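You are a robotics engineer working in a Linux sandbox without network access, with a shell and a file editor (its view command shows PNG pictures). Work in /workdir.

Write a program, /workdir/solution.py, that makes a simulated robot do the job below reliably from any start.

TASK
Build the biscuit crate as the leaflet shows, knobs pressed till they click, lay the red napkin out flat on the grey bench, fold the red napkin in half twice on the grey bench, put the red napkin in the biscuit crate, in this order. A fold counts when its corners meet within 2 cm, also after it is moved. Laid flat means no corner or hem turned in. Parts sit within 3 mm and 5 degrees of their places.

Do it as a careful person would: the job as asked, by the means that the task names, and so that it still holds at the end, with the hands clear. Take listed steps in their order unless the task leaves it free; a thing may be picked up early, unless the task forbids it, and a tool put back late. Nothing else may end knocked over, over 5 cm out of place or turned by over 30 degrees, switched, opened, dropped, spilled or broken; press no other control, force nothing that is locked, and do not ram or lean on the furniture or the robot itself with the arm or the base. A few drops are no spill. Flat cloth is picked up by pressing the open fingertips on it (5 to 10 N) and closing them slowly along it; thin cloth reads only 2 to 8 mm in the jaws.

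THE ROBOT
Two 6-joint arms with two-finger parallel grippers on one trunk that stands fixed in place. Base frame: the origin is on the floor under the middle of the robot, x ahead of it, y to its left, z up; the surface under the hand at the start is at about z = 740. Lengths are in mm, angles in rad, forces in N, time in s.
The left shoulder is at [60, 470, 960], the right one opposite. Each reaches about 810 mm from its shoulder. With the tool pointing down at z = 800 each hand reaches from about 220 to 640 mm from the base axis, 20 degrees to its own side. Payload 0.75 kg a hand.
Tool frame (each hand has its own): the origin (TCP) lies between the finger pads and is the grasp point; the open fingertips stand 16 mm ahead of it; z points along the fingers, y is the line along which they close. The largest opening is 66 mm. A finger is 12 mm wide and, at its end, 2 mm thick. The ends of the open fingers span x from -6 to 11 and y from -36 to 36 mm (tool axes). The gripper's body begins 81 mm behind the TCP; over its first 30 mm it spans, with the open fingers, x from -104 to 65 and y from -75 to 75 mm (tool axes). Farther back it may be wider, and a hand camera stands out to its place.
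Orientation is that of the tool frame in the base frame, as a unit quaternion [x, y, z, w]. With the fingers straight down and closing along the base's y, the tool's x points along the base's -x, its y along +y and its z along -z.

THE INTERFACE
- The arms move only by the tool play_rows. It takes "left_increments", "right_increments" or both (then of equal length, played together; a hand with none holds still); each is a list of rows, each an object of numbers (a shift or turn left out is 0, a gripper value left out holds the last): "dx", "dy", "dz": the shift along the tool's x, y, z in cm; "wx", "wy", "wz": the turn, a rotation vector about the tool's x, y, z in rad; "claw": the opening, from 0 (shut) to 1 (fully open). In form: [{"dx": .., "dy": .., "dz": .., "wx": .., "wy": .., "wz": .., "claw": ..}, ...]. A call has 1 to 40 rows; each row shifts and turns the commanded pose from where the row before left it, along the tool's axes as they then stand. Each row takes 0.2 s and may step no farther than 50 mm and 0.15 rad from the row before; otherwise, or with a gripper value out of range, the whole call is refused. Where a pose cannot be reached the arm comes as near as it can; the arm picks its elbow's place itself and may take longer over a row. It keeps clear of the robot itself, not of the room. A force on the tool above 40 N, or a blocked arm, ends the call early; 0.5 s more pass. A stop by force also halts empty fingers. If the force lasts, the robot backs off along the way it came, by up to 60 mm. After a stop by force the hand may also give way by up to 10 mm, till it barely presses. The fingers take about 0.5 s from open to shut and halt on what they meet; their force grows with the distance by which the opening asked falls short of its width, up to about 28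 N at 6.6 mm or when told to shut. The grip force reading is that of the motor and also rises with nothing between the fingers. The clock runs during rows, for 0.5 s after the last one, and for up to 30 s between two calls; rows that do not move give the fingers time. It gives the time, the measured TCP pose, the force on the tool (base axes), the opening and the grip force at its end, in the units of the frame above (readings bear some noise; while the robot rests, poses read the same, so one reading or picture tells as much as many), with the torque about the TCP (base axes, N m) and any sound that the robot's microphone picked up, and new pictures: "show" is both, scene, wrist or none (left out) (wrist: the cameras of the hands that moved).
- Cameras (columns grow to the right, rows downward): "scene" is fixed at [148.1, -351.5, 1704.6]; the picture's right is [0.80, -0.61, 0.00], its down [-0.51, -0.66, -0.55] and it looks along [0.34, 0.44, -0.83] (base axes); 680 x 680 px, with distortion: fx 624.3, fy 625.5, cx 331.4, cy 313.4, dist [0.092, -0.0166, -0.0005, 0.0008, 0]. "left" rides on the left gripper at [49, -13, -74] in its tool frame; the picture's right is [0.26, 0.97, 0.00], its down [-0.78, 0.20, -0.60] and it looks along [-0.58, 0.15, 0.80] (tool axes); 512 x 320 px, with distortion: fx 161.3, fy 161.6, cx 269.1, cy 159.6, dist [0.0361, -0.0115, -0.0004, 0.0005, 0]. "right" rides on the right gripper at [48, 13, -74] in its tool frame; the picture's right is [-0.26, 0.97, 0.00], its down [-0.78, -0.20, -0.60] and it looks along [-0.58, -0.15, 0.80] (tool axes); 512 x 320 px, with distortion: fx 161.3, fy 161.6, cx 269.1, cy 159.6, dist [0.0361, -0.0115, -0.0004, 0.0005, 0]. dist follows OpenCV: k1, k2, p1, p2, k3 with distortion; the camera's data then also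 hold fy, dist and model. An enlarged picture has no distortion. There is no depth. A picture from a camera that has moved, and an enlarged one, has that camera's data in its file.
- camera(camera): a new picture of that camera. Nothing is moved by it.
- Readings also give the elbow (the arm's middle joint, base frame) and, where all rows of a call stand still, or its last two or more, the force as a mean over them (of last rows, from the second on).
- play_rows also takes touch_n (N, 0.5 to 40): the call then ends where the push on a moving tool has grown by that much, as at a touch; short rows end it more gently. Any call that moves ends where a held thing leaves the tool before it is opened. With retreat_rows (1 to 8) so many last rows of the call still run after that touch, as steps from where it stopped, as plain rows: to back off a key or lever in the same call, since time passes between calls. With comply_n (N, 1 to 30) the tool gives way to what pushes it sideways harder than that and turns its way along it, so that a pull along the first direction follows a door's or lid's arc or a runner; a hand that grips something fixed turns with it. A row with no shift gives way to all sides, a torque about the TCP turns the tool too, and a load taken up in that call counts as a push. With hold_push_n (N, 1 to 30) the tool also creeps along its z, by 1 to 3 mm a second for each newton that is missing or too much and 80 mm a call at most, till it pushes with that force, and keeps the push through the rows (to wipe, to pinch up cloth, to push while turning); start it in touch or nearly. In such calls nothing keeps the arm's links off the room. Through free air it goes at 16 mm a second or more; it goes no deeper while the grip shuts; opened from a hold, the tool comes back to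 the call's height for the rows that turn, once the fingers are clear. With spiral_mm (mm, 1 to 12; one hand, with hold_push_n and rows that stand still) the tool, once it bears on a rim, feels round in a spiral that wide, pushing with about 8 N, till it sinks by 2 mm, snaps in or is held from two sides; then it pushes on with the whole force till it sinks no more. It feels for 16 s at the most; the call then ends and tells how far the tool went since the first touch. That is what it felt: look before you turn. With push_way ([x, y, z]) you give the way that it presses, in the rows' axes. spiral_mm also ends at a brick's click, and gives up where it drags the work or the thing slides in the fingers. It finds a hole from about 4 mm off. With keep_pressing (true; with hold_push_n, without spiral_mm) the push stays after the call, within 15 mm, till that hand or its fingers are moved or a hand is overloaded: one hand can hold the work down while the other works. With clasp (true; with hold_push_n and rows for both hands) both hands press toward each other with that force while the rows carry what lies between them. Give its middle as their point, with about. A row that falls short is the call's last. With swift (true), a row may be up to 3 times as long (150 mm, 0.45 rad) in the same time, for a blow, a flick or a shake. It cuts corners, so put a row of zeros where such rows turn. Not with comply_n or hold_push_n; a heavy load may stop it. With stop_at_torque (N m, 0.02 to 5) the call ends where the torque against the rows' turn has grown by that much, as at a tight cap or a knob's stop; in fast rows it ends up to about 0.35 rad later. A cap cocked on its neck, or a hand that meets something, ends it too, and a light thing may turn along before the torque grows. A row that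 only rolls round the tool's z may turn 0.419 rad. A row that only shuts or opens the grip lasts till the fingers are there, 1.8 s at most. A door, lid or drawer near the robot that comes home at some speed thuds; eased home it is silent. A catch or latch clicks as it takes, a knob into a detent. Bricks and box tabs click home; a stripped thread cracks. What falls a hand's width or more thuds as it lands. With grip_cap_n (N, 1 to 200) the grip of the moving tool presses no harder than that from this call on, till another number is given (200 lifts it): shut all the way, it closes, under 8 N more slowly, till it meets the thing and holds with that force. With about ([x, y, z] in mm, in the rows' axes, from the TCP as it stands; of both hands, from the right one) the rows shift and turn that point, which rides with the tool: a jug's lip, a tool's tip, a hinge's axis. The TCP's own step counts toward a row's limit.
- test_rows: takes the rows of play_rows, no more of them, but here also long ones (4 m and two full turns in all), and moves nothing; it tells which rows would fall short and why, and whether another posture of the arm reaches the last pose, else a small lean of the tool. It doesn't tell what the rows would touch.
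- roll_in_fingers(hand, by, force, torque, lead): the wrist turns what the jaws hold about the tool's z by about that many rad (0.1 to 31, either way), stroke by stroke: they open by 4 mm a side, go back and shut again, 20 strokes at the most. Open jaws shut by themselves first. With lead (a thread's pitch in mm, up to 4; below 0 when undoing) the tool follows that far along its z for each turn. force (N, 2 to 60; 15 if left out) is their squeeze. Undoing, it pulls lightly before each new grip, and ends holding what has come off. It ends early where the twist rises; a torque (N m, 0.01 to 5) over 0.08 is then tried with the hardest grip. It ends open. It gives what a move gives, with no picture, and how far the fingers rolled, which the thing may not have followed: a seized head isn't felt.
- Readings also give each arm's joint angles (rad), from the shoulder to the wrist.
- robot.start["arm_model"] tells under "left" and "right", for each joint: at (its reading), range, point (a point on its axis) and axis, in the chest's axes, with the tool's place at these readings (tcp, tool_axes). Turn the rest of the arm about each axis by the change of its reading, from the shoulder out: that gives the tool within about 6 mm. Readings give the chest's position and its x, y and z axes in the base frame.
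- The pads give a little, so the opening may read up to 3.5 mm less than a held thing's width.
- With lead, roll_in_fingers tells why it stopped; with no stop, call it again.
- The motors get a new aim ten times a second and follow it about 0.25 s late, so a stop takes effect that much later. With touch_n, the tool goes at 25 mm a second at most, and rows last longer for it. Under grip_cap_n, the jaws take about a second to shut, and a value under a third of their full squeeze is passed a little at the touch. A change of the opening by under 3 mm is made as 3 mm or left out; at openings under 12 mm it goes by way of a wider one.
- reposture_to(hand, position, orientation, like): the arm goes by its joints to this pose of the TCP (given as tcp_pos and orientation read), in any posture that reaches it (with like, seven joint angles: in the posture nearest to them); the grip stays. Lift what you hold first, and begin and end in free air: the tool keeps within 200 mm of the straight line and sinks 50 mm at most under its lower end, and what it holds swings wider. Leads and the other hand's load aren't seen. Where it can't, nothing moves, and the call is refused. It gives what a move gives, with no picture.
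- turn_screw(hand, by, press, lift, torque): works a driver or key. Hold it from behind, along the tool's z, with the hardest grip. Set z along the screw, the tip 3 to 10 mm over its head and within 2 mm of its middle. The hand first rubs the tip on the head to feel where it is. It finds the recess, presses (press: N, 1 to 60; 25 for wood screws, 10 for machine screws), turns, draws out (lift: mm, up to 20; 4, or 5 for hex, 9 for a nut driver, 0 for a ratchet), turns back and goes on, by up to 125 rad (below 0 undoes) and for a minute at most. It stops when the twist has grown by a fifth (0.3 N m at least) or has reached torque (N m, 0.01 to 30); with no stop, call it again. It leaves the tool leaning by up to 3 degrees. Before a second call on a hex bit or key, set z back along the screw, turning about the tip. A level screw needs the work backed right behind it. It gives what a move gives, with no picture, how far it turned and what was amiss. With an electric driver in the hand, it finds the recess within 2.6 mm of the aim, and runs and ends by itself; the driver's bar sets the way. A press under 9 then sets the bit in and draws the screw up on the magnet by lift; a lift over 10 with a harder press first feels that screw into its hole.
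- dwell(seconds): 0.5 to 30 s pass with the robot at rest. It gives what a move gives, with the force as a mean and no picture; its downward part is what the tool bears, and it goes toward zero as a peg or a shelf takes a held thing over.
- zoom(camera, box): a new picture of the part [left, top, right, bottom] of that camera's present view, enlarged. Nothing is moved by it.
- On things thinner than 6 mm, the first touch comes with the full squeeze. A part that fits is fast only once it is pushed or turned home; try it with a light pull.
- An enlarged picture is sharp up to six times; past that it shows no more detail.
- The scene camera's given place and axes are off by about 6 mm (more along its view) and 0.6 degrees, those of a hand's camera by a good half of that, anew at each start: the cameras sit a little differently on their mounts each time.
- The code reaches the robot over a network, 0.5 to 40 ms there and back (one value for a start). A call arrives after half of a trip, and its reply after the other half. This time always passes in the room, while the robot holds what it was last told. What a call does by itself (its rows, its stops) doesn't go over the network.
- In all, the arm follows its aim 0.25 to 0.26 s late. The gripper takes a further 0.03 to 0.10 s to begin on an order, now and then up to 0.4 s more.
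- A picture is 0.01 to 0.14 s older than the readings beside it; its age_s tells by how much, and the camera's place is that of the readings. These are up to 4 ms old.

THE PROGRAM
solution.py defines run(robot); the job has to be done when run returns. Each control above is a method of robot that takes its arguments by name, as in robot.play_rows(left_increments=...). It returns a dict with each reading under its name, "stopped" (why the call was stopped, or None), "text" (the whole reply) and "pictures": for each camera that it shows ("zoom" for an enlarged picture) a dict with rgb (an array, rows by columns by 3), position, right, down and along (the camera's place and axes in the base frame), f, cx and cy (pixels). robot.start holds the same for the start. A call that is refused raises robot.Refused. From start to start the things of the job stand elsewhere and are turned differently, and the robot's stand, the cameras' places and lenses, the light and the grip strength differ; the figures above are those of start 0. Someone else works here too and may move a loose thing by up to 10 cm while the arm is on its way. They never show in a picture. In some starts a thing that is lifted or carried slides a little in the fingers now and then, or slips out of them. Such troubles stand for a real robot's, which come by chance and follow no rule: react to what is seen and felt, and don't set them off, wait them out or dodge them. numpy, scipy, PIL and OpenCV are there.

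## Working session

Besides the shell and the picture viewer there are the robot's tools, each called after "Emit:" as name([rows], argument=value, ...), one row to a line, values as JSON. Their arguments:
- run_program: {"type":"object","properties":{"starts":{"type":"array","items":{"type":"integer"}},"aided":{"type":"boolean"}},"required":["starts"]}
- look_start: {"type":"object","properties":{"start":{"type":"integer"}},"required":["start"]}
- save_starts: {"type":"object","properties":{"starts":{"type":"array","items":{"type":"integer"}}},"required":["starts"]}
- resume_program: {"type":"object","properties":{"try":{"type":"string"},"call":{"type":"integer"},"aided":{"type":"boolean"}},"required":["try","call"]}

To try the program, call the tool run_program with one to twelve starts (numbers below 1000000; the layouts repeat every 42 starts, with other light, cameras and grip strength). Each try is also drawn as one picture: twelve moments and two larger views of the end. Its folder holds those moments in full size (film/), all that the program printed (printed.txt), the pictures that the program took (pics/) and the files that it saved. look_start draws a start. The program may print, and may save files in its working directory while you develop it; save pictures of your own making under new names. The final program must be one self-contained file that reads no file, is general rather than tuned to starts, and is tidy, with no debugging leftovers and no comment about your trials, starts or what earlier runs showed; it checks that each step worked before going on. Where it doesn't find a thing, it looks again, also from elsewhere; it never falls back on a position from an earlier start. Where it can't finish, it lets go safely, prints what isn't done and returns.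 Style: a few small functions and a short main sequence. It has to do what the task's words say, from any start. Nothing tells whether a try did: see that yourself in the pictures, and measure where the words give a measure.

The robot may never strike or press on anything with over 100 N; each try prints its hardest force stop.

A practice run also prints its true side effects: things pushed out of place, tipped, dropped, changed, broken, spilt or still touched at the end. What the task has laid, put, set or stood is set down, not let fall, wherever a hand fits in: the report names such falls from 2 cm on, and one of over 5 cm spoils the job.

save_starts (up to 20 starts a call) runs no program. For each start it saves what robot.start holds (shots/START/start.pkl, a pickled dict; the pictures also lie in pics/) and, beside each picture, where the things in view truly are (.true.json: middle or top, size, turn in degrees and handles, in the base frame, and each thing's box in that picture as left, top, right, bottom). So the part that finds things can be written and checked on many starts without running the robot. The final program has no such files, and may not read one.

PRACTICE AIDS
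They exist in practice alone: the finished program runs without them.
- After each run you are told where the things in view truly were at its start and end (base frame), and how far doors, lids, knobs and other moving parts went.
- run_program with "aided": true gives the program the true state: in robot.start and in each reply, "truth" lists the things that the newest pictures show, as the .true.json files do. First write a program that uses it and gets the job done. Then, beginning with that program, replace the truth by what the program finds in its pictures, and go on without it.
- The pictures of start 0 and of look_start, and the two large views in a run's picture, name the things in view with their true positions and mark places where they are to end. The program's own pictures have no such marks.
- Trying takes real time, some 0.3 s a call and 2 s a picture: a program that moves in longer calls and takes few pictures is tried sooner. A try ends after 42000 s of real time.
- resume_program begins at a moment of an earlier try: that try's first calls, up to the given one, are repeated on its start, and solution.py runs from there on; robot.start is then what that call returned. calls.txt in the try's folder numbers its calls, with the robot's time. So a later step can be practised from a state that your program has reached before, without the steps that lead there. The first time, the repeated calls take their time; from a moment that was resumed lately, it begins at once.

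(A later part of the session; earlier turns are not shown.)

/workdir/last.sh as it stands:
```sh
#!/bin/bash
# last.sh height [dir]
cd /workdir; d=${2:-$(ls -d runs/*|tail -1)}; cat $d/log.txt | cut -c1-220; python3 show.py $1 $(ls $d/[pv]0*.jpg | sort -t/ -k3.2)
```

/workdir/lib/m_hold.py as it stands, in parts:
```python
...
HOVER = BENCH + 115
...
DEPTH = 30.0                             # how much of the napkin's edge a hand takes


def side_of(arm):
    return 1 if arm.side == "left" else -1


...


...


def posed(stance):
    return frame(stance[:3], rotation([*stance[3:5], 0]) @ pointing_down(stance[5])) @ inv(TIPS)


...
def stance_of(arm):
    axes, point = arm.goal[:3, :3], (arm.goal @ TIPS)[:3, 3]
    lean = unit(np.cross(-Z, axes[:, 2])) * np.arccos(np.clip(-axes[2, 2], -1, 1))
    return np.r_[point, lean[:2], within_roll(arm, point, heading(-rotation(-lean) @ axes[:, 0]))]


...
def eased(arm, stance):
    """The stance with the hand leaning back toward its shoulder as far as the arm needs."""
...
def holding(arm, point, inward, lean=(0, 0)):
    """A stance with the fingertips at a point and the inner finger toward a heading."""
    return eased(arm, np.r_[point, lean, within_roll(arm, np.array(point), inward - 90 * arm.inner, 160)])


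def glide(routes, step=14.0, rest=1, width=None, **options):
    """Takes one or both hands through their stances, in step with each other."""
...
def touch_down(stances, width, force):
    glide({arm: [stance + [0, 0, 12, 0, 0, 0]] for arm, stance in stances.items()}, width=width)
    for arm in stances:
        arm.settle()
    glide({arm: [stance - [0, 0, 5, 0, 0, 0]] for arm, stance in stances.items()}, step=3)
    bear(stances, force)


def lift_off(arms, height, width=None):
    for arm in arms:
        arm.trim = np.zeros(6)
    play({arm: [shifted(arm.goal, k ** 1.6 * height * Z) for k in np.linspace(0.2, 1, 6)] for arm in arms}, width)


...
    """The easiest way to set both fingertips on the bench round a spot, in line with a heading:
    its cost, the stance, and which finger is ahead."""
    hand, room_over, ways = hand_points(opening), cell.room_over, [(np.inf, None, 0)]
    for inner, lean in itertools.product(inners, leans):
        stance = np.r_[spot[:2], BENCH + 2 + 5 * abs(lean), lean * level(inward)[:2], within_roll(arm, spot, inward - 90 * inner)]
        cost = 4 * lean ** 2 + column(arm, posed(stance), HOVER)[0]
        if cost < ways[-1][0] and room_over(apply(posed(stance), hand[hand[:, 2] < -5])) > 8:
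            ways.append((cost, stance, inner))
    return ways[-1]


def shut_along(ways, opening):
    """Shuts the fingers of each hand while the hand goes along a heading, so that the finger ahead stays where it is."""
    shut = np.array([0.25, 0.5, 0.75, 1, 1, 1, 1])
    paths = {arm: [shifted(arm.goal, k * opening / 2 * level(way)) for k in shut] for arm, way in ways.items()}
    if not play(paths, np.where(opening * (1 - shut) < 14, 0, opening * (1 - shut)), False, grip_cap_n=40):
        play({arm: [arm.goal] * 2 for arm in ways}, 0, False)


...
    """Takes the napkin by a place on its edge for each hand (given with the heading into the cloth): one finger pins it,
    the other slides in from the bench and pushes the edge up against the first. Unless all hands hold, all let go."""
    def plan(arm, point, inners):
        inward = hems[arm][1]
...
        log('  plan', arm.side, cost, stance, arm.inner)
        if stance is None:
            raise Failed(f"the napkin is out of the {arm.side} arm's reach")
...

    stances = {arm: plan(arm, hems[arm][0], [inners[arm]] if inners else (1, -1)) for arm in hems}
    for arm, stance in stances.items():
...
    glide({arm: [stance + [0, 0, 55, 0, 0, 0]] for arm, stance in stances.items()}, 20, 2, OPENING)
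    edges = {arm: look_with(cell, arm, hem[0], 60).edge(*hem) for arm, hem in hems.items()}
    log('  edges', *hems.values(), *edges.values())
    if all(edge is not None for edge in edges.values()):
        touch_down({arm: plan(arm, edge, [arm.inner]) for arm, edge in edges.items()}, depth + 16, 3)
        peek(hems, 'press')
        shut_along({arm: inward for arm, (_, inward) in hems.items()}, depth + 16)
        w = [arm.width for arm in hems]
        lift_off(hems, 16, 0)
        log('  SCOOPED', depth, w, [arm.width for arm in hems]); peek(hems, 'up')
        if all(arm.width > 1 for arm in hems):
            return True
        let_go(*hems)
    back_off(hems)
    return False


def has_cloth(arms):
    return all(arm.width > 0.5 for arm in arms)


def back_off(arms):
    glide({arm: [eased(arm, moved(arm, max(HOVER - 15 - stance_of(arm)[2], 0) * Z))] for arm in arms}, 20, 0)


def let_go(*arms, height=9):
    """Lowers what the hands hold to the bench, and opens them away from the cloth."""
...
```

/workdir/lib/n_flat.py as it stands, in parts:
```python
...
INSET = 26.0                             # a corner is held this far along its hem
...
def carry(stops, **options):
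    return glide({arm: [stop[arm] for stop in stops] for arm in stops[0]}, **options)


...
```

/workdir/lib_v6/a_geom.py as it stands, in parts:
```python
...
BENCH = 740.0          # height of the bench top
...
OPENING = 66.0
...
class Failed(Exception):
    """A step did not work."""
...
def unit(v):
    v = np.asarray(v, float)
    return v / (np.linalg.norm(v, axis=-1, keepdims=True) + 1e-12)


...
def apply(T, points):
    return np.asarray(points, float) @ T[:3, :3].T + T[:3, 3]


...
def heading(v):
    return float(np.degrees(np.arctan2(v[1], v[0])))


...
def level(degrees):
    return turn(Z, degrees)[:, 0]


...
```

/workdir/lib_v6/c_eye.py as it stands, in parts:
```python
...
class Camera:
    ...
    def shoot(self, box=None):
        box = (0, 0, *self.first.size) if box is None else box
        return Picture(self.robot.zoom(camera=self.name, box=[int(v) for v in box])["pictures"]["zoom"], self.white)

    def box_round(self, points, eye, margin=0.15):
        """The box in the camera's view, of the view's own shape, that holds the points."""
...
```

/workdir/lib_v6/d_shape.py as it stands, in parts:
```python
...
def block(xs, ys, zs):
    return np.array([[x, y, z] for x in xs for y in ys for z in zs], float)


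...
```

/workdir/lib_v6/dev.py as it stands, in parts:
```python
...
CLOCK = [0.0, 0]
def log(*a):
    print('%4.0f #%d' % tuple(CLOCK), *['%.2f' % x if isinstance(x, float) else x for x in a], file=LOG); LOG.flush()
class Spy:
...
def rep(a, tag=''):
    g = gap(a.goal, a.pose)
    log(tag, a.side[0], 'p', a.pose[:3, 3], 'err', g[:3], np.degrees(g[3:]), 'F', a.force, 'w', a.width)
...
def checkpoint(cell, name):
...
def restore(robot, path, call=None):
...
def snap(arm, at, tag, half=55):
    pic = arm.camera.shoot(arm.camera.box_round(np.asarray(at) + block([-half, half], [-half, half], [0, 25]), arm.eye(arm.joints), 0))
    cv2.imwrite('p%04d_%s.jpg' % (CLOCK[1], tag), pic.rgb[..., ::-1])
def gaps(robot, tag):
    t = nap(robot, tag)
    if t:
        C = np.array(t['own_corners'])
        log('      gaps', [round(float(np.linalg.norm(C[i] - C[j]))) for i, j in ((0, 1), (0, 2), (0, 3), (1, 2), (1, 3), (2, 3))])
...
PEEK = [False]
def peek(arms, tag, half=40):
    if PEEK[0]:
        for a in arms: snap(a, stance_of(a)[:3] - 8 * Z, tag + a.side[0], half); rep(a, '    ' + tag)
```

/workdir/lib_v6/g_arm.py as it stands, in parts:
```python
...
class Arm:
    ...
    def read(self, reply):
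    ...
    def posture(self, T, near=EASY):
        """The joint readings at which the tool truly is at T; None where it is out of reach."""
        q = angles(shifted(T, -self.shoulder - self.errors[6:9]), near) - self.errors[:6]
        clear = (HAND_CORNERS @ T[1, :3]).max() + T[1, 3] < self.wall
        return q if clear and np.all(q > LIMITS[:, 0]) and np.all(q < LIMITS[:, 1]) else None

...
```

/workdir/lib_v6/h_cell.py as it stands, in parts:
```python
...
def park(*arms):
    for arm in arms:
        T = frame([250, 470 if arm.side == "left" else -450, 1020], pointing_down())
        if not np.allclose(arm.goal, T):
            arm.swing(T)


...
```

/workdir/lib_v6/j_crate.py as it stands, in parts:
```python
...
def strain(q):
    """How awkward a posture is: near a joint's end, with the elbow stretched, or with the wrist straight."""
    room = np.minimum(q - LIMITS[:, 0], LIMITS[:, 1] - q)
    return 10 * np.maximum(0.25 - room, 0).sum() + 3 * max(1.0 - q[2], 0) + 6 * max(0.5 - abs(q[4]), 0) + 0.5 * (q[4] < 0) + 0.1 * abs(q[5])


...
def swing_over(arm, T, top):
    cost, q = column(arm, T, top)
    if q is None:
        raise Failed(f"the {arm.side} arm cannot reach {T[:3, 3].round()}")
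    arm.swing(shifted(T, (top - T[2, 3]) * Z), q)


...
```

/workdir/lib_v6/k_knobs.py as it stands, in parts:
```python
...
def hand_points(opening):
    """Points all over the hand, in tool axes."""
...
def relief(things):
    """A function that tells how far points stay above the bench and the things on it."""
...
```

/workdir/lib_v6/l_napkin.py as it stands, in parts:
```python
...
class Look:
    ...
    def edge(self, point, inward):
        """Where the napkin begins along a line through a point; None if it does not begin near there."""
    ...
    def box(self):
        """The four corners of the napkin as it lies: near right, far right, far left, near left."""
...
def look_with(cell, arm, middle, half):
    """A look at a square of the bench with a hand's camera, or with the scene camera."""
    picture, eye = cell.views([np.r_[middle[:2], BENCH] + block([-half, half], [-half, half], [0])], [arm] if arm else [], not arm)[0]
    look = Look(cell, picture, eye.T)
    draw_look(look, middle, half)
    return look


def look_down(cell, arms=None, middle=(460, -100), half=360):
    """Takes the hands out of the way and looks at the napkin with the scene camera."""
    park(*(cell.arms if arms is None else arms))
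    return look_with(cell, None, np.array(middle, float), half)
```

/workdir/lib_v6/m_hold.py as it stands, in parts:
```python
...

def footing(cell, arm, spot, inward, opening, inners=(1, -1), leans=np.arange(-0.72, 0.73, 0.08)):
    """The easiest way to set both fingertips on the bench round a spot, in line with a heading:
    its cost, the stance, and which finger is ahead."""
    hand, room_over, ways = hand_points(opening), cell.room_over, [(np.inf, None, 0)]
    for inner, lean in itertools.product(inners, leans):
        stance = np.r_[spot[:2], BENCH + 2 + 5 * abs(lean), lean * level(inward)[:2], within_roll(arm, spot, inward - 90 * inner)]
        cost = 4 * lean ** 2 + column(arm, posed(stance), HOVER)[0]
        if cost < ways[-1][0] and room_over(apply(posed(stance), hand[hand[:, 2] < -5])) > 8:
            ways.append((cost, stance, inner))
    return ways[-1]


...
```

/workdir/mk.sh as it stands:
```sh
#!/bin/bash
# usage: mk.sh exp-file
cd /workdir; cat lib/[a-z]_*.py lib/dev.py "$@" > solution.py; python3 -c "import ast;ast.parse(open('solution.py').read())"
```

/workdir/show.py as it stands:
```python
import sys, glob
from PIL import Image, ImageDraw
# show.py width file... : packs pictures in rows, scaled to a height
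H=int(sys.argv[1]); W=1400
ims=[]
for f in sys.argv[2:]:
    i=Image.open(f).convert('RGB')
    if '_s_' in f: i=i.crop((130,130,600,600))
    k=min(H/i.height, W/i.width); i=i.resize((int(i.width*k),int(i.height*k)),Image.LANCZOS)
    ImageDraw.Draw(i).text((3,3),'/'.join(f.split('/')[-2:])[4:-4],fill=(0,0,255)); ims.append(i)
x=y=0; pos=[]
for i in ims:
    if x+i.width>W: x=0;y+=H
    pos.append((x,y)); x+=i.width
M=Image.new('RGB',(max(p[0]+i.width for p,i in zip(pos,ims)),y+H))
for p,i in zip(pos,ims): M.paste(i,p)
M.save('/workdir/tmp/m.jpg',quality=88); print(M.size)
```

```bash
cd /workdir && cp -r lib lib_v6 && python3 - <<'E'
import re
p='lib/m_hold.py'; s=open(p).read()
old=s[s.index('def scoop('):s.index('def has_cloth(')]
new='''def scoop(cell, hems, depth=DEPTH, layers=1, inners=None, splay=None):
    """Takes the napkin by a place on its edge for each hand (given with the heading into the cloth): one finger pins it,
    the other slides in from the bench and pushes the edge up against the first. Unless all hands hold, all let go."""
    def plan(arm, point, inners):
        inward = hems[arm][1]
        leans = LEANS if splay is None else [-splay * across(inward) @ level(inward + 90) * side_of(arm)]
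        cost, stance, arm.inner = footing(cell, arm, point + (depth / 2 - 7) * level(inward), inward, depth + 16, inners, leans)
        log('  plan', arm.side, cost, stance, arm.inner)
        if stance is None:
            raise Failed(f"the napkin is out of the {arm.side} arm's reach")
        return stance + np.r_[0, 0, 0, tipped(-level(inward), 1.3 * (layers - 1) / (depth + 16)), 0]

    stances = {arm: plan(arm, hems[arm][0], [inners[arm]] if inners else (1, -1)) for arm in hems}
    for arm, stance in stances.items():
        swing_over(arm, posed(stance + np.r_[0, 0, 0, 0, 0, 0]), HOVER)
    glide({arm: [stance + [0, 0, 55, 0, 0, 0]] for arm, stance in stances.items()}, 20, 2, OPENING)
    edges = {arm: look_with(cell, arm, hem[0], 60).edge(*hem) for arm, hem in hems.items()}
    log('  edges', *hems.values(), *edges.values())
    if all(edge is not None for edge in edges.values()):
        touch_down({arm: plan(arm, edge, [arm.inner]) for arm, edge in edges.items()}, depth + 16, 3)
        peek(hems, 'press')
        shut_along({arm: inward for arm, (_, inward) in hems.items()}, depth + 16)
        w = [arm.width for arm in hems]
        lift_off(hems, 16, 0)
        log('  SCOOPED', depth, w, [arm.width for arm in hems]); peek(hems, 'up')
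        if all(arm.width > 1 for arm in hems):
            return True
        let_go(*hems)
    back_off(hems)
    return False


'''
s=s.replace(old,new)
s=s.replace("def footing(cell, arm, spot, inward, opening, inners=(1, -1), leans=np.arange(-0.72, 0.73, 0.08)):","def footing(cell, arm, spot, inward, opening, inners=(1, -1), leans=LEANS):")
s=s.replace('''def posed(stance):''','''def side_of(arm):
    return 1 if arm.side == "left" else -1


def across(inward):
    """The way from the right hand to the left one, where they hold one edge with the cloth toward a heading."""
    return level(inward + 90) * np.sign(level(inward + 90) @ [-0.3, 1, 0])


def tipped(toward, angle):
    """The lean that takes the hand's body toward a level direction."""
    return angle * np.cross(Z, toward)[:2]


def posed(stance):''',1)
s=s.replace("DEPTH = 30.0 ","LEANS = np.arange(-0.72, 0.73, 0.08)\nDEPTH = 30.0 ",1)
open(p,'w').write(s)
p='lib/n_flat.py'; s=open(p).read()
s=s.replace('''def side_of(arm):
    return 1 if arm.side == "left" else -1


''','')
open(p,'w').write(s)
E
cat > exp/z.py <<'E'


def zoomed(cell, at, tag, half=200):
    pic = cell.scene.shoot(cell.scene.box_round(np.asarray(at) + block([-half, half], [-half, half], [0]), cell.scene_eye, 0))
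    cv2.imwrite('p%04d_%s.jpg' % (CLOCK[1], tag), pic.rgb[..., ::-1])


def bar(cell, middle, inward, half, up, splay=0):
    """Stances for both hands on the two sides of a point, the cloth leaving them toward a heading."""
    outward = {arm: side_of(arm) * across(inward) for arm in cell.arms}
    return {arm: holding(arm, np.r_[middle[:2], BENCH + up] + half * way, inward, tipped(way, splay)) for arm, way in outward.items()}


def free_end(cell, middle, inward, width):
    """The left and right corner of the napkin's end that lies on the bench, as the hands' cameras see them."""
    corners = []
    for arm in cell.arms:
        outward = side_of(arm) * across(inward)
        guess = np.r_[middle[:2], BENCH + 1] + width / 2 * outward
        look = look_with(cell, arm, guess + 20 * level(inward) - 15 * outward, 75)
        end = look.edge(guess - 22 * outward, inward)
        side = None if end is None else look.edge(end + 22 * outward + 25 * level(inward), heading(-outward))
        log('  free end', guess, end, side)
        if side is None:
            return None
        corners.append(side - 25 * level(inward))
    return np.array(corners)


def fold(cell, ends, middle, inward, layers, inset, splay, inners):
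    left, right = ends
    L, R = cell.arms
    way, width = unit(left - right), np.linalg.norm(left - right)
    if not scoop(cell, {L: (left - inset * way, heading(way) - 90), R: (right + inset * way, heading(way) - 90)}, DEPTH, layers, inners, splay or None):
        return False
    gaps(cell.robot, 'scooped')
    half = width / 2 - inset - 2
    at = lambda *stops: [bar(cell, middle + along * level(inward), inward, half, up, splay) for along, up in stops]
    carry([bar(cell, (left + right) / 2 + (DEPTH + along) * level(heading(way) - 90), heading(way) - 90, half, up, splay) for along, up in ((40, 110), (130, 290))]
          + at((40, 325), (-25, 320)), step=20, rest=5)
    gaps(cell.robot, 'hang'); zoomed(cell, middle + 840 * Z, 'hang', 260)
    carry(at((-20, 285), (55, 255), (140, 205), (200, 145)), step=12, rest=2)
    gaps(cell.robot, 'half'); zoomed(cell, middle + 80 * level(inward) + 740 * Z, 'half', 260)
    end = free_end(cell, middle, inward, width)
    if end is not None:
        middle, inward = end.mean(0), heading(end[0] - end[1]) - 90
        log('  end', end.ravel(), inward)
    carry(at((150, 150), (100, 110), (58, 55), (DEPTH + 4, 24), (DEPTH, 14)), step=10, rest=2)
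    gaps(cell.robot, 'over'); [rep(a, '  over') for a in cell.arms]; peek(cell.arms, 'over')
    let_go(L, R, height=8 + layers)
    return True
E
cat > exp/z1.py <<'E'


def run(robot):
    robot = Spy(robot)
    cell = restore(robot, '/workdir/runs/039_start3/flat.pkl'); L, R = cell.arms
    cell.room_over = relief(cell.things)
    look = look_down(cell, None, (440, 0), 260); gaps(robot, 'flat')
    C = look.box(); log('corners', C.ravel())
    PEEK[0] = True
    fold(cell, (C[3], C[0]), np.array([440, -135, 0]), 90, 1, INSET, 0, {L: -1, R: -1})
    look = look_down(cell, None, (440, -50), 260); gaps(robot, 'fold1'); zoomed(cell, look.points.mean(0), 'fold1')
    checkpoint(cell, 'fold1')
    C = look.box(); log('corners', C.ravel())
    fold(cell, (C[3], C[0]), np.array([295, -20, 0]), 0, 2, 28, 0.33, {L: -1, R: 1})
    look = look_down(cell, None, (400, -20), 200); gaps(robot, 'fold2'); zoomed(cell, look.points.mean(0), 'fold2', 120)
    checkpoint(cell, 'fold2')
E
cat > t24.py <<'E'
exec(open('fake.py').read())
exec(open('exp/z.py').read())
def show(tag, st):
    out=[]
    for arm,s in st.items():
        q=arm.posture(posed(s)); out.append((s, None if q is None else (round(strain(q),1), q)))
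    P=[apply(posed(s),hand_points(0)) for s in st.values()]
    from scipy.spatial import cKDTree
    print(tag,*out,'clear',cKDTree(P[0]).query(P[1])[0].min().round())
for inn in ((-1,-1),(1,1)):
  L.inner,R.inner=inn
  print(inn, 'cam dir', [(-posed(s)[:3,0]*-1).round(1) for s in bar(cell,np.array([300,0,0]),0,135,10).values()])
L.inner,R.inner=-1,-1
for along,up in ((40,325),(-25,320),(55,255),(140,205),(200,145),(100,110),(30,14)):
    show((along,up),bar(cell,np.array([440,-135+along,0]),90,135,up))
L.inner,R.inner=-1,1
for y in (-53,-20):
  for along,up in ((8,2),(130,290),(40,325),(-25,320),(200,145),(30,14)):
    show((along,up),bar(cell,np.array([295+along,y,0]),0,52,up,0.33))
E
python3 t24.py
```

```text
(-1, -1) cam dir [array([-0., -1.,  0.]), array([-0., -1.,  0.])]
(1, 1) cam dir [array([-0.,  1.,  0.]), array([-0.,  1.,  0.])]
(40, 325) (array([ 305.  ,  -95.  , 1065.  ,   -0.61,   -0.26, -180.  ]), (0.2, array([-1.17,  0.45,  1.02,  0.01,  1.01,  1.97]))) (array([ 575.  ,  -95.  , 1065.  ,    0.42,   -0.58,  180.  ]), (0.3, array([ 0.63,  0.49,  0.98, -0.  ,  0.95, -2.51]))) clear 67.0
(-25, 320) (array([ 305.  , -160.  , 1060.  ,   -0.78,   -0.3 , -180.  ]), (0.5, array([-1.21,  0.59,  0.9 ,  0.01,  0.82,  1.93]))) (array([ 575.  , -160.  , 1060.  ,    0.28,   -0.46,  180.  ]), (0.4, array([ 0.55,  0.48,  0.94, -0.  ,  1.18, -2.6 ]))) clear 68.0
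(55, 255) (array([ 305.  ,  -80.  ,  995.  ,   -0.38,   -0.17, -180.  ]), (0.3, array([-1.16,  0.57,  0.96,  0.  ,  1.19,  1.98]))) (array([575.  , -80.  , 995.  ,   0.36,  -0.48, 180.  ]), (0.4, array([ 0.65,  0.62,  0.95, -0.  ,  0.97, -2.49]))) clear 42.0
(140, 205) (array([ 305.  ,    5.  ,  945.  ,   -0.05,   -0.03, -180.  ]), (0.2, array([-1.09,  0.57,  1.07,  0.  ,  1.44,  2.05]))) (array([575.  ,   5.  , 945.  ,   0.53,  -0.57, 180.  ]), (0.4, array([ 0.75,  0.76,  0.95, -0.01,  0.66, -2.39]))) clear 29.0
(200, 145) (array([ 305.,   65.,  885.,   -0.,   -0., -180.]), (0.2, array([-1.03,  0.47,  1.44,  0.  ,  1.23,  2.11]))) (array([575.  ,  65.  , 885.  ,   0.65,  -0.62, 180.  ]), (1.2, array([ 0.81,  0.96,  0.84, -0.01,  0.45, -2.33]))) clear 37.0
(100, 110) (array([ 305.  ,  -35.  ,  850.  ,   -0.05,   -0.03, -180.  ]), (0.2, array([-1.13,  0.78,  1.01,  0.  ,  1.29,  2.02]))) (array([575.  , -35.  , 850.  ,   0.39,  -0.46, 180.  ]), (0.2, array([ 0.71,  0.84,  1.03, -0.  ,  0.67, -2.43]))) clear 24.0
(30, 14) (array([ 305.  , -105.  ,  754.  ,   -0.33,   -0.14, -180.  ]), (0.2, array([-1.17,  0.95,  1.08,  0.  ,  0.76,  1.97]))) (array([ 575.  , -105.  ,  754.  ,    0.24,   -0.34,  180.  ]), (0.3, array([ 0.62,  0.93,  1.13, -0.  ,  0.66, -2.52]))) clear 47.0
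(8, 2) (array([303.  ,  -1.  , 742.  ,  -0.33,   0.  ,  90.  ]), (0.2, array([-1.02,  0.72,  1.58, -0.32,  0.58, -2.35]))) (array([ 303.  , -105.  ,  742.  ,    0.33,   -0.  ,  -90.  ]), (0.7, array([0.88, 0.53, 1.98, 0.53, 0.42, 1.98]))) clear 32.0
(130, 290) (array([ 425.  ,   -1.  , 1030.  ,   -0.52,   -0.15,   90.  ]), (0.2, array([-0.82,  0.49,  1.03, -0.26,  1.15, -2.34]))) (array([ 425.  , -105.  , 1030.  ,    0.33,   -0.  ,  -90.  ]), (0.2, array([0.67, 0.38, 1.13, 0.26, 1.42, 2.23]))) clear 50.0
(40, 325) (array([ 335.  ,   -1.  , 1065.  ,   -0.43,   -0.06,   90.  ]), (0.3, array([-0.96,  0.36,  1.08, -0.2 ,  1.31, -2.52]))) (array([ 335.  , -105.  , 1065.  ,    0.33,   -0.  ,  -90.  ]), (0.2, array([0.81, 0.14, 1.36, 0.23, 1.4 , 2.37]))) clear 42.0
(-25, 320) (array([ 270.  ,   -1.  , 1060.  ,   -0.38,   -0.02,   90.  ]), (0.3, array([-1.08,  0.27,  1.21, -0.16,  1.31, -2.64]))) (array([ 270.  , -105.  , 1060.  ,    0.33,   -0.  ,  -90.  ]), (0.2, array([ 0.95, -0.  ,  1.56,  0.2 ,  1.31,  2.49]))) clear 38.0
(200, 145) (array([495.  ,  -1.  , 885.  ,  -0.51,  -0.16,  90.  ]), (0.2, array([-0.74,  0.76,  1.04, -0.33,  0.9 , -2.16]))) (array([ 495.  , -105.  ,  885.  ,    0.33,   -0.  ,  -90.  ]), (0.2, array([0.59, 0.67, 1.14, 0.3 , 1.16, 2.07]))) clear 49.0
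(30, 14) (array([325.  ,  -1.  , 754.  ,  -0.33,   0.  ,  90.  ]), (0.2, array([-0.98,  0.73,  1.52, -0.31,  0.64, -2.33]))) (array([ 325.  , -105.  ,  754.  ,    0.33,   -0.  ,  -90.  ]), (0.3, array([0.83, 0.53, 1.92, 0.48, 0.49, 2.  ]))) clear 32.0
(8, 2) (array([303.  ,  32.  , 742.  ,  -0.33,   0.  ,  90.  ]), (0.2, array([-0.98,  0.66,  1.72, -0.37,  0.52, -2.25]))) (array([303.  , -72.  , 742.  ,   0.33,  -0.  , -90.  ]), (0.5, array([0.93, 0.59, 1.87, 0.45, 0.46, 2.11]))) clear 32.0
(130, 290) (array([ 425.  ,   32.  , 1030.  ,   -0.42,   -0.08,   90.  ]), (0.3, array([-0.78,  0.49,  0.99, -0.25,  1.31, -2.33]))) (array([ 425.  ,  -72.  , 1030.  ,    0.37,   -0.04,  -90.  ]), (0.2, array([0.72, 0.42, 1.08, 0.26, 1.36, 2.28]))) clear 45.0
(40, 325) (array([ 335.  ,   32.  , 1065.  ,   -0.33,    0.  ,   90.  ]), (0.3, array([-0.92,  0.36,  1.06, -0.2 ,  1.47, -2.5 ]))) (array([ 335.  ,  -72.  , 1065.  ,    0.33,   -0.  ,  -90.  ]), (0.2, array([0.87, 0.23, 1.24, 0.21, 1.42, 2.43]))) clear 32.0
(-25, 320) (array([ 270.  ,   32.  , 1060.  ,   -0.33,    0.  ,   90.  ]), (0.3, array([-1.05,  0.21,  1.28, -0.17,  1.36, -2.61]))) (array([ 270.  ,  -72.  , 1060.  ,    0.33,   -0.  ,  -90.  ]), (0.3, array([1.  , 0.09, 1.45, 0.18, 1.33, 2.55]))) clear 32.0
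(200, 145) (array([495.  ,  32.  , 885.  ,  -0.42,  -0.08,  90.  ]), (0.2, array([-0.69,  0.75,  1.01, -0.3 ,  1.06, -2.16]))) (array([495.  , -72.  , 885.  ,   0.33,  -0.  , -90.  ]), (0.2, array([0.64, 0.75, 1.  , 0.28, 1.21, 2.14]))) clear 40.0
(30, 14) (array([325.  ,  32.  , 754.  ,  -0.33,   0.  ,  90.  ]), (0.2, array([-0.94,  0.66,  1.66, -0.35,  0.58, -2.24]))) (array([325.  , -72.  , 754.  ,   0.33,  -0.  , -90.  ]), (0.2, array([0.89, 0.58, 1.81, 0.42, 0.53, 2.11]))) clear 32.0
```

```bash
cd /workdir && sed -i 's/1, INSET, 0, {L: -1, R: -1})/1, INSET, 0, {L: 1, R: 1})/' exp/z1.py && sed -i 's/^L.inner,R.inner=-1,-1/L.inner,R.inner=1,1/' t24.py && python3 t24.py | sed -n 3,9p | cut -c1-330 && ./mk.sh exp/z.py exp/z1.py
```

```text
(40, 325) (array([ 305.  ,  -95.  , 1065.  ,   -0.61,   -0.26,    0.  ]), (0.1, array([-1.15,  0.46,  1.  , -0.01,  1.02, -1.15]))) (array([ 575.  ,  -95.  , 1065.  ,    0.42,   -0.58,   -0.  ]), (0.3, array([0.63, 0.51, 0.93, 0.  , 0.98, 0.62]))) clear 80.0
(-25, 320) (array([ 305.  , -160.  , 1060.  ,   -0.84,   -0.33,    0.  ]), (0.2, array([-1.19,  0.55,  0.98, -0.01,  0.71, -1.19]))) (array([ 575.  , -160.  , 1060.  ,    0.31,   -0.51,   -0.  ]), (0.1, array([0.54, 0.45, 1.  , 0.  , 1.09, 0.54]))) clear 99.0
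(55, 255) (array([305.  , -80.  , 995.  ,  -0.44,  -0.2 ,   0.  ]), (0.1, array([-1.14,  0.53,  1.04, -0.  ,  1.09, -1.14]))) (array([575.  , -80.  , 995.  ,   0.4 ,  -0.53,  -0.  ]), (0.1, array([0.64, 0.59, 1.01, 0.  , 0.88, 0.64]))) clear 60.0
(140, 205) (array([305.  ,   5.  , 945.  ,  -0.05,  -0.03,   0.  ]), (0.1, array([-1.08,  0.58,  1.05, -0.  ,  1.45, -1.08]))) (array([575.  ,   5.  , 945.  ,   0.57,  -0.62,  -0.  ]), (0.1, array([0.74, 0.74, 1.  , 0.01, 0.56, 0.74]))) clear 23.0
(200, 145) (array([305.,  65., 885.,  -0.,  -0.,   0.]), (0.1, array([-1.02,  0.48,  1.42,  0.  ,  1.24, -1.02]))) (array([575.  ,  65.  , 885.  ,   0.65,  -0.62,  -0.  ]), (1.1, array([0.8 , 0.97, 0.8 , 0.01, 0.47, 0.79]))) clear 24.0
(100, 110) (array([305.  , -35.  , 850.  ,  -0.11,  -0.05,   0.  ]), (0.1, array([-1.11,  0.74,  1.08, -0.  ,  1.19, -1.11]))) (array([575.  , -35.  , 850.  ,   0.39,  -0.46,   0.  ]), (0.1, array([0.7 , 0.86, 0.99, 0.  , 0.7 , 0.69]))) clear 30.0
(30, 14) (array([ 305.  , -105.  ,  754.  ,   -0.33,   -0.14,   -0.  ]), (0.3, array([-1.16,  0.95,  1.06, -0.  ,  0.77, -1.16]))) (array([ 575.  , -105.  ,  754.  ,    0.24,   -0.34,    0.  ]), (0.1, array([0.61, 0.95, 1.09, 0.  , 0.68, 0.61]))) clear 66.0
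```

Emit:
resume_program(try="039_start3", call=426, aided=true)

```text
start 3: the program ran to its end; ended at 712 s after 78 calls; force stops 0; side effects: none; picture: runs/050_start3/film.png
truly, at the start (base frame, mm): crate base middle [493.0, 64.0, 779.0], turned -78.0 degrees; green fir side middle [475.0, 405.0, 773.0], turned 0.0 degrees; red star side middle [475.0, 370.0, 773.0], turned 0.0 degrees; cream arched side middle [475.0, 335.0, 784.0], turned 0.0 degrees; green fir side middle [475.0, 300.0, 773.0], turned 0.0 degrees; handle rail middle [475.0, 486.0, 781.0], turned 0.0 degrees; handle rail middle [475.0, 443.0, 781.0], turned 0.0 degrees; red corner knob middle [303.0, 489.0, 759.0], turned -78.0 degrees; red corner knob middle [277.0, 421.0, 752.0], turned 149.0 degrees; red corner knob middle [320.0, 347.0, 759.0], turned -102.0 degrees; red corner knob middle [268.0, 248.0, 750.0], turned -119.0 degrees; red napkin middle [428.0, -245.0, 756.0], its own corners [[388.0, -284.0, 741.0], [329.0, -239.0, 754.0], [415.0, -145.0, 741.0], [532.0, -329.0, 741.0]], 35% lying open; grey bench top [645.0, 30.0, 740.0], turned 90.0 degrees; biscuit crate top [493.0, 64.0, 749.0], turned -78.0 degrees; crate parts board middle [450.0, 390.0, 750.0], turned -90.0 degrees
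truly, at the end (base frame, mm): crate base middle [366.0, -367.0, 779.0], turned -87.0 degrees; green fir side middle [475.0, 405.0, 773.0], turned 0.0 degrees; red star side middle [475.0, 370.0, 773.0], turned 0.0 degrees; cream arched side middle [475.0, 335.0, 784.0], turned 0.0 degrees; green fir side middle [475.0, 300.0, 773.0], turned 0.0 degrees; handle rail middle [475.0, 486.0, 781.0], turned 0.0 degrees; handle rail middle [475.0, 443.0, 781.0], turned 0.0 degrees; red corner knob middle [303.0, 489.0, 759.0], turned -78.0 degrees; red corner knob middle [277.0, 421.0, 752.0], turned 149.0 degrees; red corner knob middle [320.0, 347.0, 759.0], turned -102.0 degrees; red corner knob middle [268.0, 248.0, 750.0], turned -119.0 degrees; red napkin middle [360.0, -21.0, 749.0], its own corners [[316.0, -102.0, 748.0], [289.0, -87.0, 741.0], [323.0, -102.0, 741.0], [304.0, -78.0, 750.0]], 24% lying open; grey bench top [645.0, 30.0, 740.0], turned 90.0 degrees; crate parts board middle [450.0, 390.0, 750.0], turned -90.0 degrees
```

```bash
cd /workdir && ./last.sh 230
```

```text
   0 #428    NAP flat [[580, 178, 742], [585, -145, 751], [268, -159, 741], [257, 164, 741]] 0.96 751.00
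   0 #428       gaps [323, 459, 323, 317, 451, 323]
   0 #428 corners [ 269.7 -165.1  741.   596.  -150.3  741.   584.   181.4  741.   254.5  162.5  741. ]
   0 #428   plan left 0.05 [263.7 136.9 742.   -0.   -0.  -87.3] 1
   0 #428   plan right 0.25 [ 276.5 -138.7  742.    -0.    -0.   -87.3] 1
 621 #433   edges (array([255.7, 136.6, 741. ]), 2.6717497357054754) (array([ 268.5, -139.1,  741. ]), 2.6717497357054754) [256.2 136.6 741. ] [ 268.  -139.1  741. ]
 621 #433   plan left 0.05 [264.2 137.  742.   -0.   -0.  -87.3] 1
 621 #433   plan right 0.25 [ 276.  -138.7  742.    -0.    -0.   -87.3] 1
 628 #439     press l p [264.5 132.5 757.7] err [ 0.1 -0.8 -0.1] [-0.2 -0.3  0. ] F [ 1.8 -2.2 13.1] w 45.40
 628 #440     press r p [ 276.3 -142.4  755.7] err [ 0.1  0.1 -0.2] [-0.  -0.1  0.2] F [ 0.9  1.3 11.6] w 45.80
 632 #442   SCOOPED 30.00 [1.9, 2.1] [1.9, 2.1]
 632 #443     up l p [288.2 133.4 774.3] err [ 0.9 -0.9  0.4] [ 0.2  0.  -0.2] F [-0.9  0.1 -6.6] w 1.90
 632 #444     up r p [ 300.4 -140.6  773. ] err [1.2 0.9 1.1] [ 0.1 -0.1  0.3] F [-1.4  0.3 -7. ] w 2.10
 632 #445    NAP scooped [[576, 176, 742], [576, -148, 751], [300, -153, 766], [288, 156, 757]] 0.88 771.00
 632 #445       gaps [324, 430, 289, 276, 419, 309]
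 641 #448    NAP hang [[291, -176, 754], [613, -166, 783], [584, -162, 1074], [285, -161, 1049]] 0.10 1075.00
 641 #448       gaps [323, 434, 295, 292, 422, 300]
 648 #451    NAP half [[280, -139, 741], [607, -123, 741], [583, 57, 894], [286, 65, 884]] 0.65 895.00
 648 #451       gaps [327, 392, 249, 237, 399, 297]
 648 #453   free end [ 276. -135.  741.] [ 298.  -143.5  741. ] [ 278.5 -118.5  741. ]
 648 #454   free end [ 604. -135.  741.] None None
 654 #456    NAP over [[280, -137, 741], [606, -119, 741], [587, -108, 766], [286, -104, 750]] 0.48 767.00
 654 #456       gaps [326, 309, 35, 33, 320, 301]
 654 #456   over l p [ 305.4 -100.1  770.8] err [ 0.2 -1.2  1.6] [-0.   0.1  0.1] F [  5.7 -13.6  -5.1] w 1.90
 654 #456   over r p [ 573.4 -108.6  768.3] err [-0.8  0.4 -1.6] [-0.3  0.3  0.1] F [2.5 3.1 3.7] w 1.90
 654 #457     over l p [ 305.4 -100.1  770.8] err [ 0.2 -1.2  1.6] [-0.   0.1  0.1] F [  5.7 -13.6  -5.1] w 1.90
 654 #458     over r p [ 573.4 -108.6  768.3] err [-0.8  0.4 -1.6] [-0.3  0.3  0.1] F [2.5 3.1 3.7] w 1.90
 664 #466    NAP fold1 [[285, -153, 741], [609, -127, 741], [580, -114, 764], [281, -134, 748]] 0.49 764.00
 664 #466       gaps [325, 298, 21, 39, 328, 300]
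 664 #467 CHECKPOINT fold1
 664 #467 corners [ 282.  -155.7  741.   612.7 -132.1  741.   603.9   26.2  741.   265.6   12.1  741. ]
 664 #467   plan left 0.70 [276.3 -15.  743.6  -0.3  -0.   95.6] -1
 664 #467   plan right 0.97 [ 287.3 -127.   743.6    0.3    0.   -84.4] 1
 671 #472   edges (array([268.3, -15.7, 741. ]), 5.599806383251419) (array([ 279.3, -127.8,  741. ]), 5.599806383251419) [266.8 -15.9 741. ] [ 280.8 -127.7  741. ]
 671 #472   plan left 0.70 [274.8 -15.1 743.6  -0.3  -0.   95.6] -1
 671 #472   plan right 0.95 [ 288.8 -126.9  743.6    0.3    0.   -84.4] 1
 678 #478     press l p [273.2  -7.  758.9] err [-0.3 -0.5 -0.1] [-0.2  0.  -0.4] F [ 1.6 -1.3 10.7] w 46.00
 678 #479     press r p [ 289.4 -135.2  755.4] err [ 0.2  0.4 -0.1] [ 0.2 -0.2  0.1] F [-1.6  0.1  9.6] w 45.80
 681 #481   SCOOPED 30.00 [2.1, 6.0] [2.1, 2.2]
 681 #482     up l p [297.7  -4.5 775.2] err [ 1.3 -0.3  0.2] [-0.   0.1  0.1] F [ 0.6 -1.4 -6.2] w 2.10
 681 #483     up r p [ 314.4 -130.8  773. ] err [2.3 2.5 1.5] [ 0.4 -0.5  0.2] F [ 1.5  4.  -6.7] w 2.20
 681 #484    NAP scooped [[314, -143, 765], [602, -117, 741], [574, -107, 764], [312, -114, 769]] 0.45 784.00
 681 #484       gaps [290, 262, 29, 38, 291, 262]
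 688 #486    NAP hang [[270, -95, 1066], [288, -77, 741], [291, -92, 767], [270, -66, 1070]] 0.07 1085.00
 688 #486       gaps [326, 300, 29, 30, 330, 305]
 695 #489    NAP half [[493, -95, 889], [290, -83, 741], [321, -98, 741], [493, -66, 892]] 0.30 907.00
 695 #489       gaps [252, 227, 29, 34, 254, 231]
 695 #491   free end [295.   64.3 741. ] [304.5  42.3 741. ] None
 701 #493    NAP over [[325, -94, 760], [290, -83, 741], [322, -99, 741], [325, -65, 764]] 0.24 788.00
 701 #493       gaps [41, 20, 29, 36, 46, 41]
 701 #493   over l p [326.7  42.4 768.6] err [ 1.7 -0.6  0.7] [ 0.  -0.2  0.3] F [ 2.  -2.2  4.4] w 1.90
 701 #493   over r p [326.6 -82.4 768.3] err [1.6 0.7 0.3] [ 0.3 -0.1  0. ] F [2.  2.3 3.9] w 2.20
 701 #494     over l p [326.7  42.4 768.6] err [ 1.7 -0.6  0.7] [ 0.  -0.2  0.3] F [ 2.  -2.2  4.4] w 1.90
 701 #495     over r p [326.6 -82.4 768.3] err [1.6 0.7 0.3] [ 0.3 -0.1  0. ] F [2.  2.3 3.9] w 2.20
 711 #503    NAP fold2 [[316, -102, 748], [289, -87, 741], [323, -102, 741], [304, -78, 750]] 0.24 786.00
 711 #503       gaps [32, 10, 27, 37, 20, 32]
 711 #504 CHECKPOINT fold2
(1334, 1610)
```

View /workdir/tmp/m.jpg

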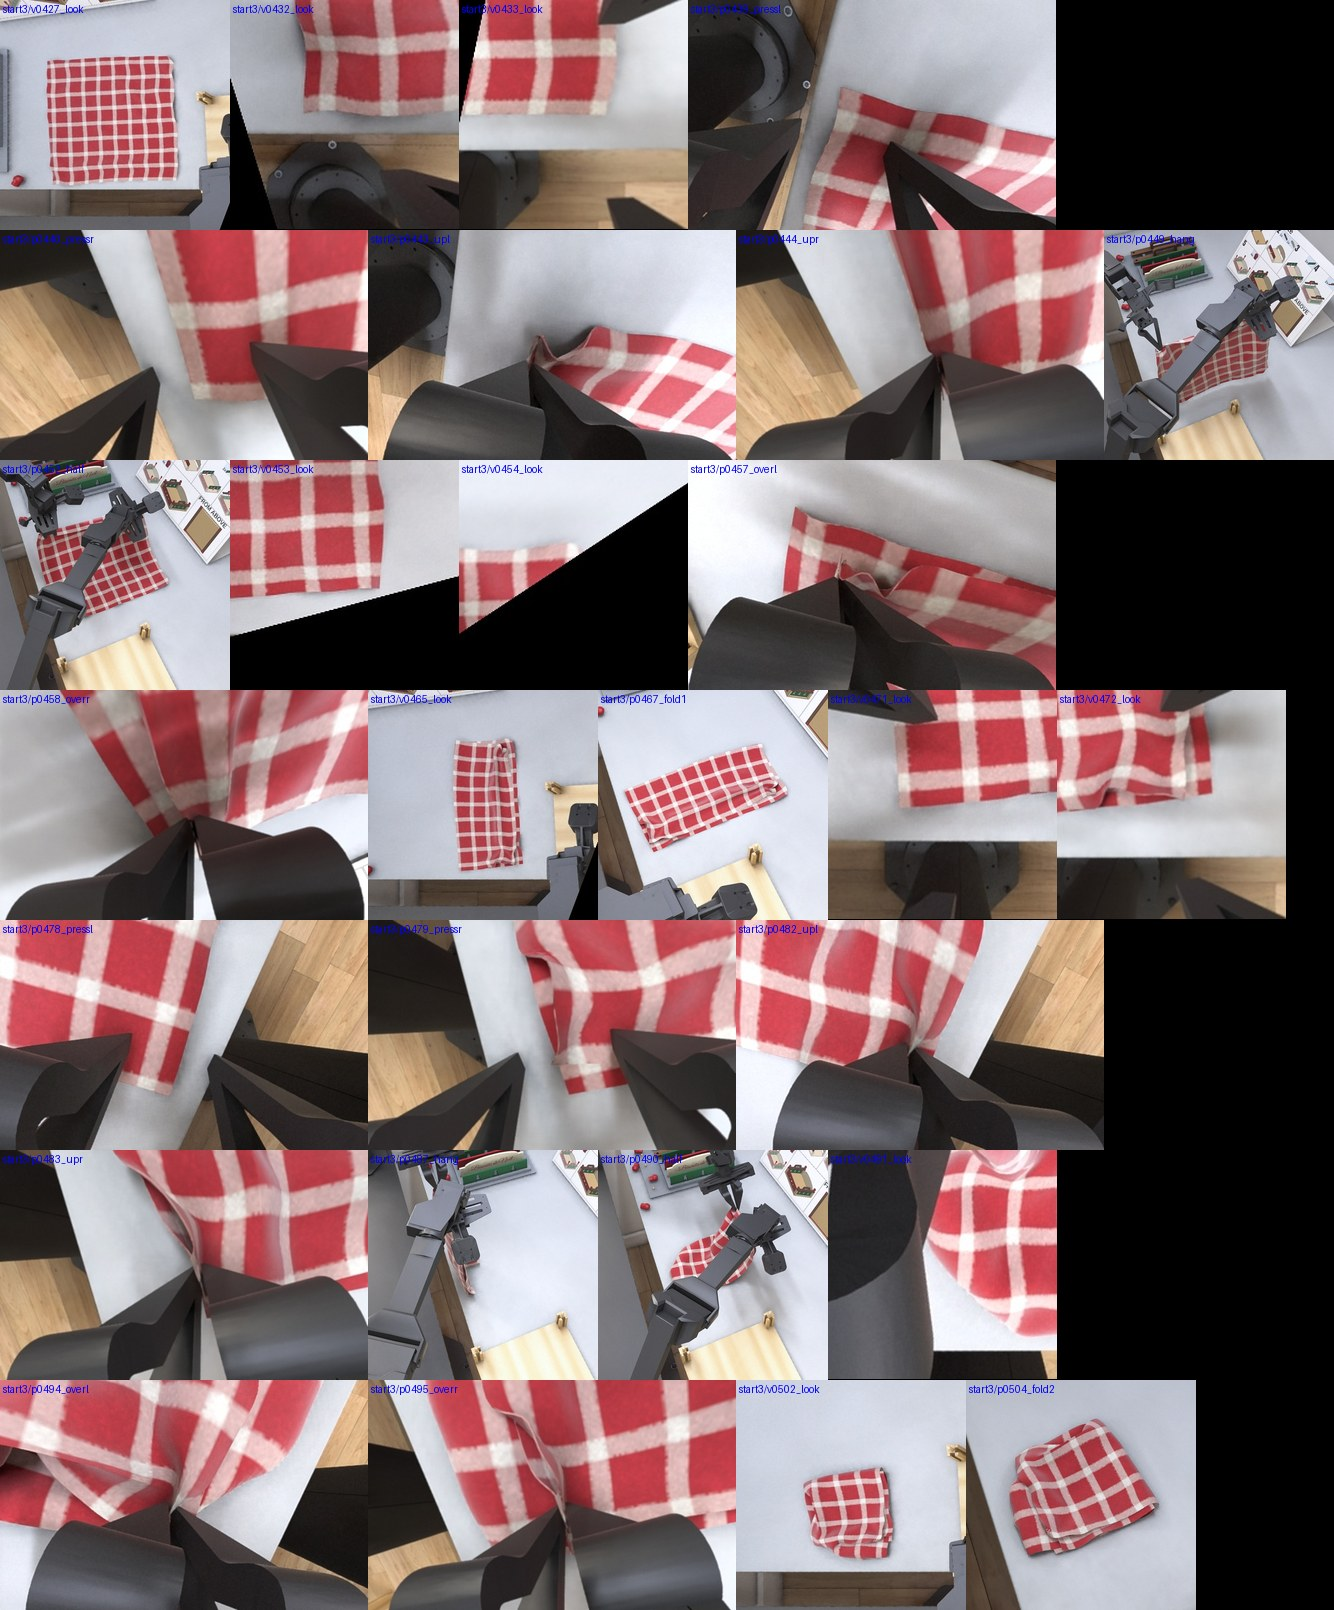

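```bash
cd /workdir && cat > exp/r1.py <<'E'


def run(robot):
    robot = Spy(robot)
    cell = restore(robot, '/workdir/runs/039_start3/flat.pkl', 456); L, R = cell.arms
    cell.room_over = relief(cell.things); L.inner = R.inner = 1
    mode = open('/workdir/tmp/mode').read().split()
    up, out, pitch, sweep = map(float, mode)
    base = {a: stance_of(a) for a in cell.arms}
    for a in cell.arms: base[a][2] = BENCH
    at = lambda up, out: {a: [eased(a, np.r_[base[a][:3] + up * Z - out * Y, tipped(Y, pitch), base[a][5]])] for a in cell.arms}
    glide(at(up, out), 6, 2); gaps(robot, 'before'); peek(cell.arms, 'before')
    glide(at(up, out + sweep), 30, 3, 50); gaps(robot, 'open')
    PEEK[0] = True; peek(cell.arms, 'open')
    back_off(cell.arms); gaps(robot, 'off')
    park(R); zoomed(cell, [440, -60, 740], 'end', 190)
E
./mk.sh exp/z.py exp/r1.py; echo "32 -5 0 0" > tmp/mode
```

```text
(no output)
```

Emit:
resume_program(try="050_start3", call=456, aided=true)

```text
start 3: the program ran to its end; ended at 662 s after 11 calls; force stops 0; side effects: none; picture: runs/051_start3/film.png
truly, at the start (base frame, mm): crate base middle [493.0, 64.0, 779.0], turned -78.0 degrees; green fir side middle [475.0, 405.0, 773.0], turned 0.0 degrees; red star side middle [475.0, 370.0, 773.0], turned 0.0 degrees; cream arched side middle [475.0, 335.0, 784.0], turned 0.0 degrees; green fir side middle [475.0, 300.0, 773.0], turned 0.0 degrees; handle rail middle [475.0, 486.0, 781.0], turned 0.0 degrees; handle rail middle [475.0, 443.0, 781.0], turned 0.0 degrees; red corner knob middle [303.0, 489.0, 759.0], turned -78.0 degrees; red corner knob middle [277.0, 421.0, 752.0], turned 149.0 degrees; red corner knob middle [320.0, 347.0, 759.0],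 turned -102.0 degrees; red corner knob middle [268.0, 248.0, 750.0], turned -119.0 degrees; red napkin middle [428.0, -245.0, 756.0], its own corners [[388.0, -284.0, 741.0], [329.0, -239.0, 754.0], [415.0, -145.0, 741.0], [532.0, -329.0, 741.0]], 35% lying open; grey bench top [645.0, 30.0, 740.0], turned 90.0 degrees; biscuit crate top [493.0, 64.0, 749.0], turned -78.0 degrees; crate parts board middle [450.0, 390.0, 750.0], turned -90.0 degrees
truly, at the end (base frame, mm): crate base middle [366.0, -367.0, 779.0], turned -87.0 degrees; green fir side middle [475.0, 405.0, 773.0], turned 0.0 degrees; red star side middle [475.0, 370.0, 773.0], turned 0.0 degrees; cream arched side middle [475.0, 335.0, 784.0], turned 0.0 degrees; green fir side middle [475.0, 300.0, 773.0], turned 0.0 degrees; handle rail middle [475.0, 486.0, 781.0], turned 0.0 degrees; handle rail middle [475.0, 443.0, 781.0], turned 0.0 degrees; red corner knob middle [303.0, 489.0, 759.0], turned -78.0 degrees; red corner knob middle [277.0, 421.0, 752.0], turned 149.0 degrees; red corner knob middle [320.0, 347.0, 759.0], turned -102.0 degrees; red corner knob middle [268.0, 248.0, 750.0], turned -119.0 degrees; red napkin middle [439.0, -62.0, 744.0], its own corners [[279.0, -139.0, 741.0], [607.0, -120.0, 741.0], [586.0, -124.0, 753.0], [287.0, -152.0, 748.0]], 47% lying open; grey bench top [645.0, 30.0, 740.0], turned 90.0 degrees
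```

```bash
cd /workdir; echo "45 -15 0.5 0" > tmp/mode
```

```text
(no output)
```

Emit:
resume_program(try="050_start3", call=456, aided=true)

```text
start 3: the program ran to its end; ended at 663 s after 11 calls; force stops 0; side effects: none; picture: runs/052_start3/film.png
truly, at the start (base frame, mm): crate base middle [493.0, 64.0, 779.0], turned -78.0 degrees; green fir side middle [475.0, 405.0, 773.0], turned 0.0 degrees; red star side middle [475.0, 370.0, 773.0], turned 0.0 degrees; cream arched side middle [475.0, 335.0, 784.0], turned 0.0 degrees; green fir side middle [475.0, 300.0, 773.0], turned 0.0 degrees; handle rail middle [475.0, 486.0, 781.0], turned 0.0 degrees; handle rail middle [475.0, 443.0, 781.0], turned 0.0 degrees; red corner knob middle [303.0, 489.0, 759.0], turned -78.0 degrees; red corner knob middle [277.0, 421.0, 752.0], turned 149.0 degrees; red corner knob middle [320.0, 347.0, 759.0], turned -102.0 degrees; red corner knob middle [268.0, 248.0, 750.0], turned -119.0 degrees; red napkin middle [428.0, -245.0, 756.0], its own corners [[388.0, -284.0, 741.0], [329.0, -239.0, 754.0], [415.0, -145.0, 741.0], [532.0, -329.0, 741.0]], 35% lying open; grey bench top [645.0, 30.0, 740.0], turned 90.0 degrees; biscuit crate top [493.0, 64.0, 749.0], turned -78.0 degrees; crate parts board middle [450.0, 390.0, 750.0], turned -90.0 degrees
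truly, at the end (base frame, mm): crate base middle [366.0, -367.0, 779.0], turned -87.0 degrees; green fir side middle [475.0, 405.0, 773.0], turned 0.0 degrees; red star side middle [475.0, 370.0, 773.0], turned 0.0 degrees; cream arched side middle [475.0, 335.0, 784.0], turned 0.0 degrees; green fir side middle [475.0, 300.0, 773.0], turned 0.0 degrees; handle rail middle [475.0, 486.0, 781.0], turned 0.0 degrees; handle rail middle [475.0, 443.0, 781.0], turned 0.0 degrees; red corner knob middle [303.0, 489.0, 759.0], turned -78.0 degrees; red corner knob middle [268.0, 248.0, 750.0], turned -119.0 degrees; red napkin middle [441.0, -59.0, 744.0], its own corners [[280.0, -139.0, 741.0], [607.0, -120.0, 741.0], [595.0, -95.0, 759.0], [301.0, -151.0, 745.0]], 46% lying open; grey bench top [645.0, 30.0, 740.0], turned 90.0 degrees; biscuit crate top [366.0, -367.0, 749.0], turned -87.0 degrees
```

```bash
cd /workdir; echo "22 0 0 20" > tmp/mode
```

```text
(no output)
```

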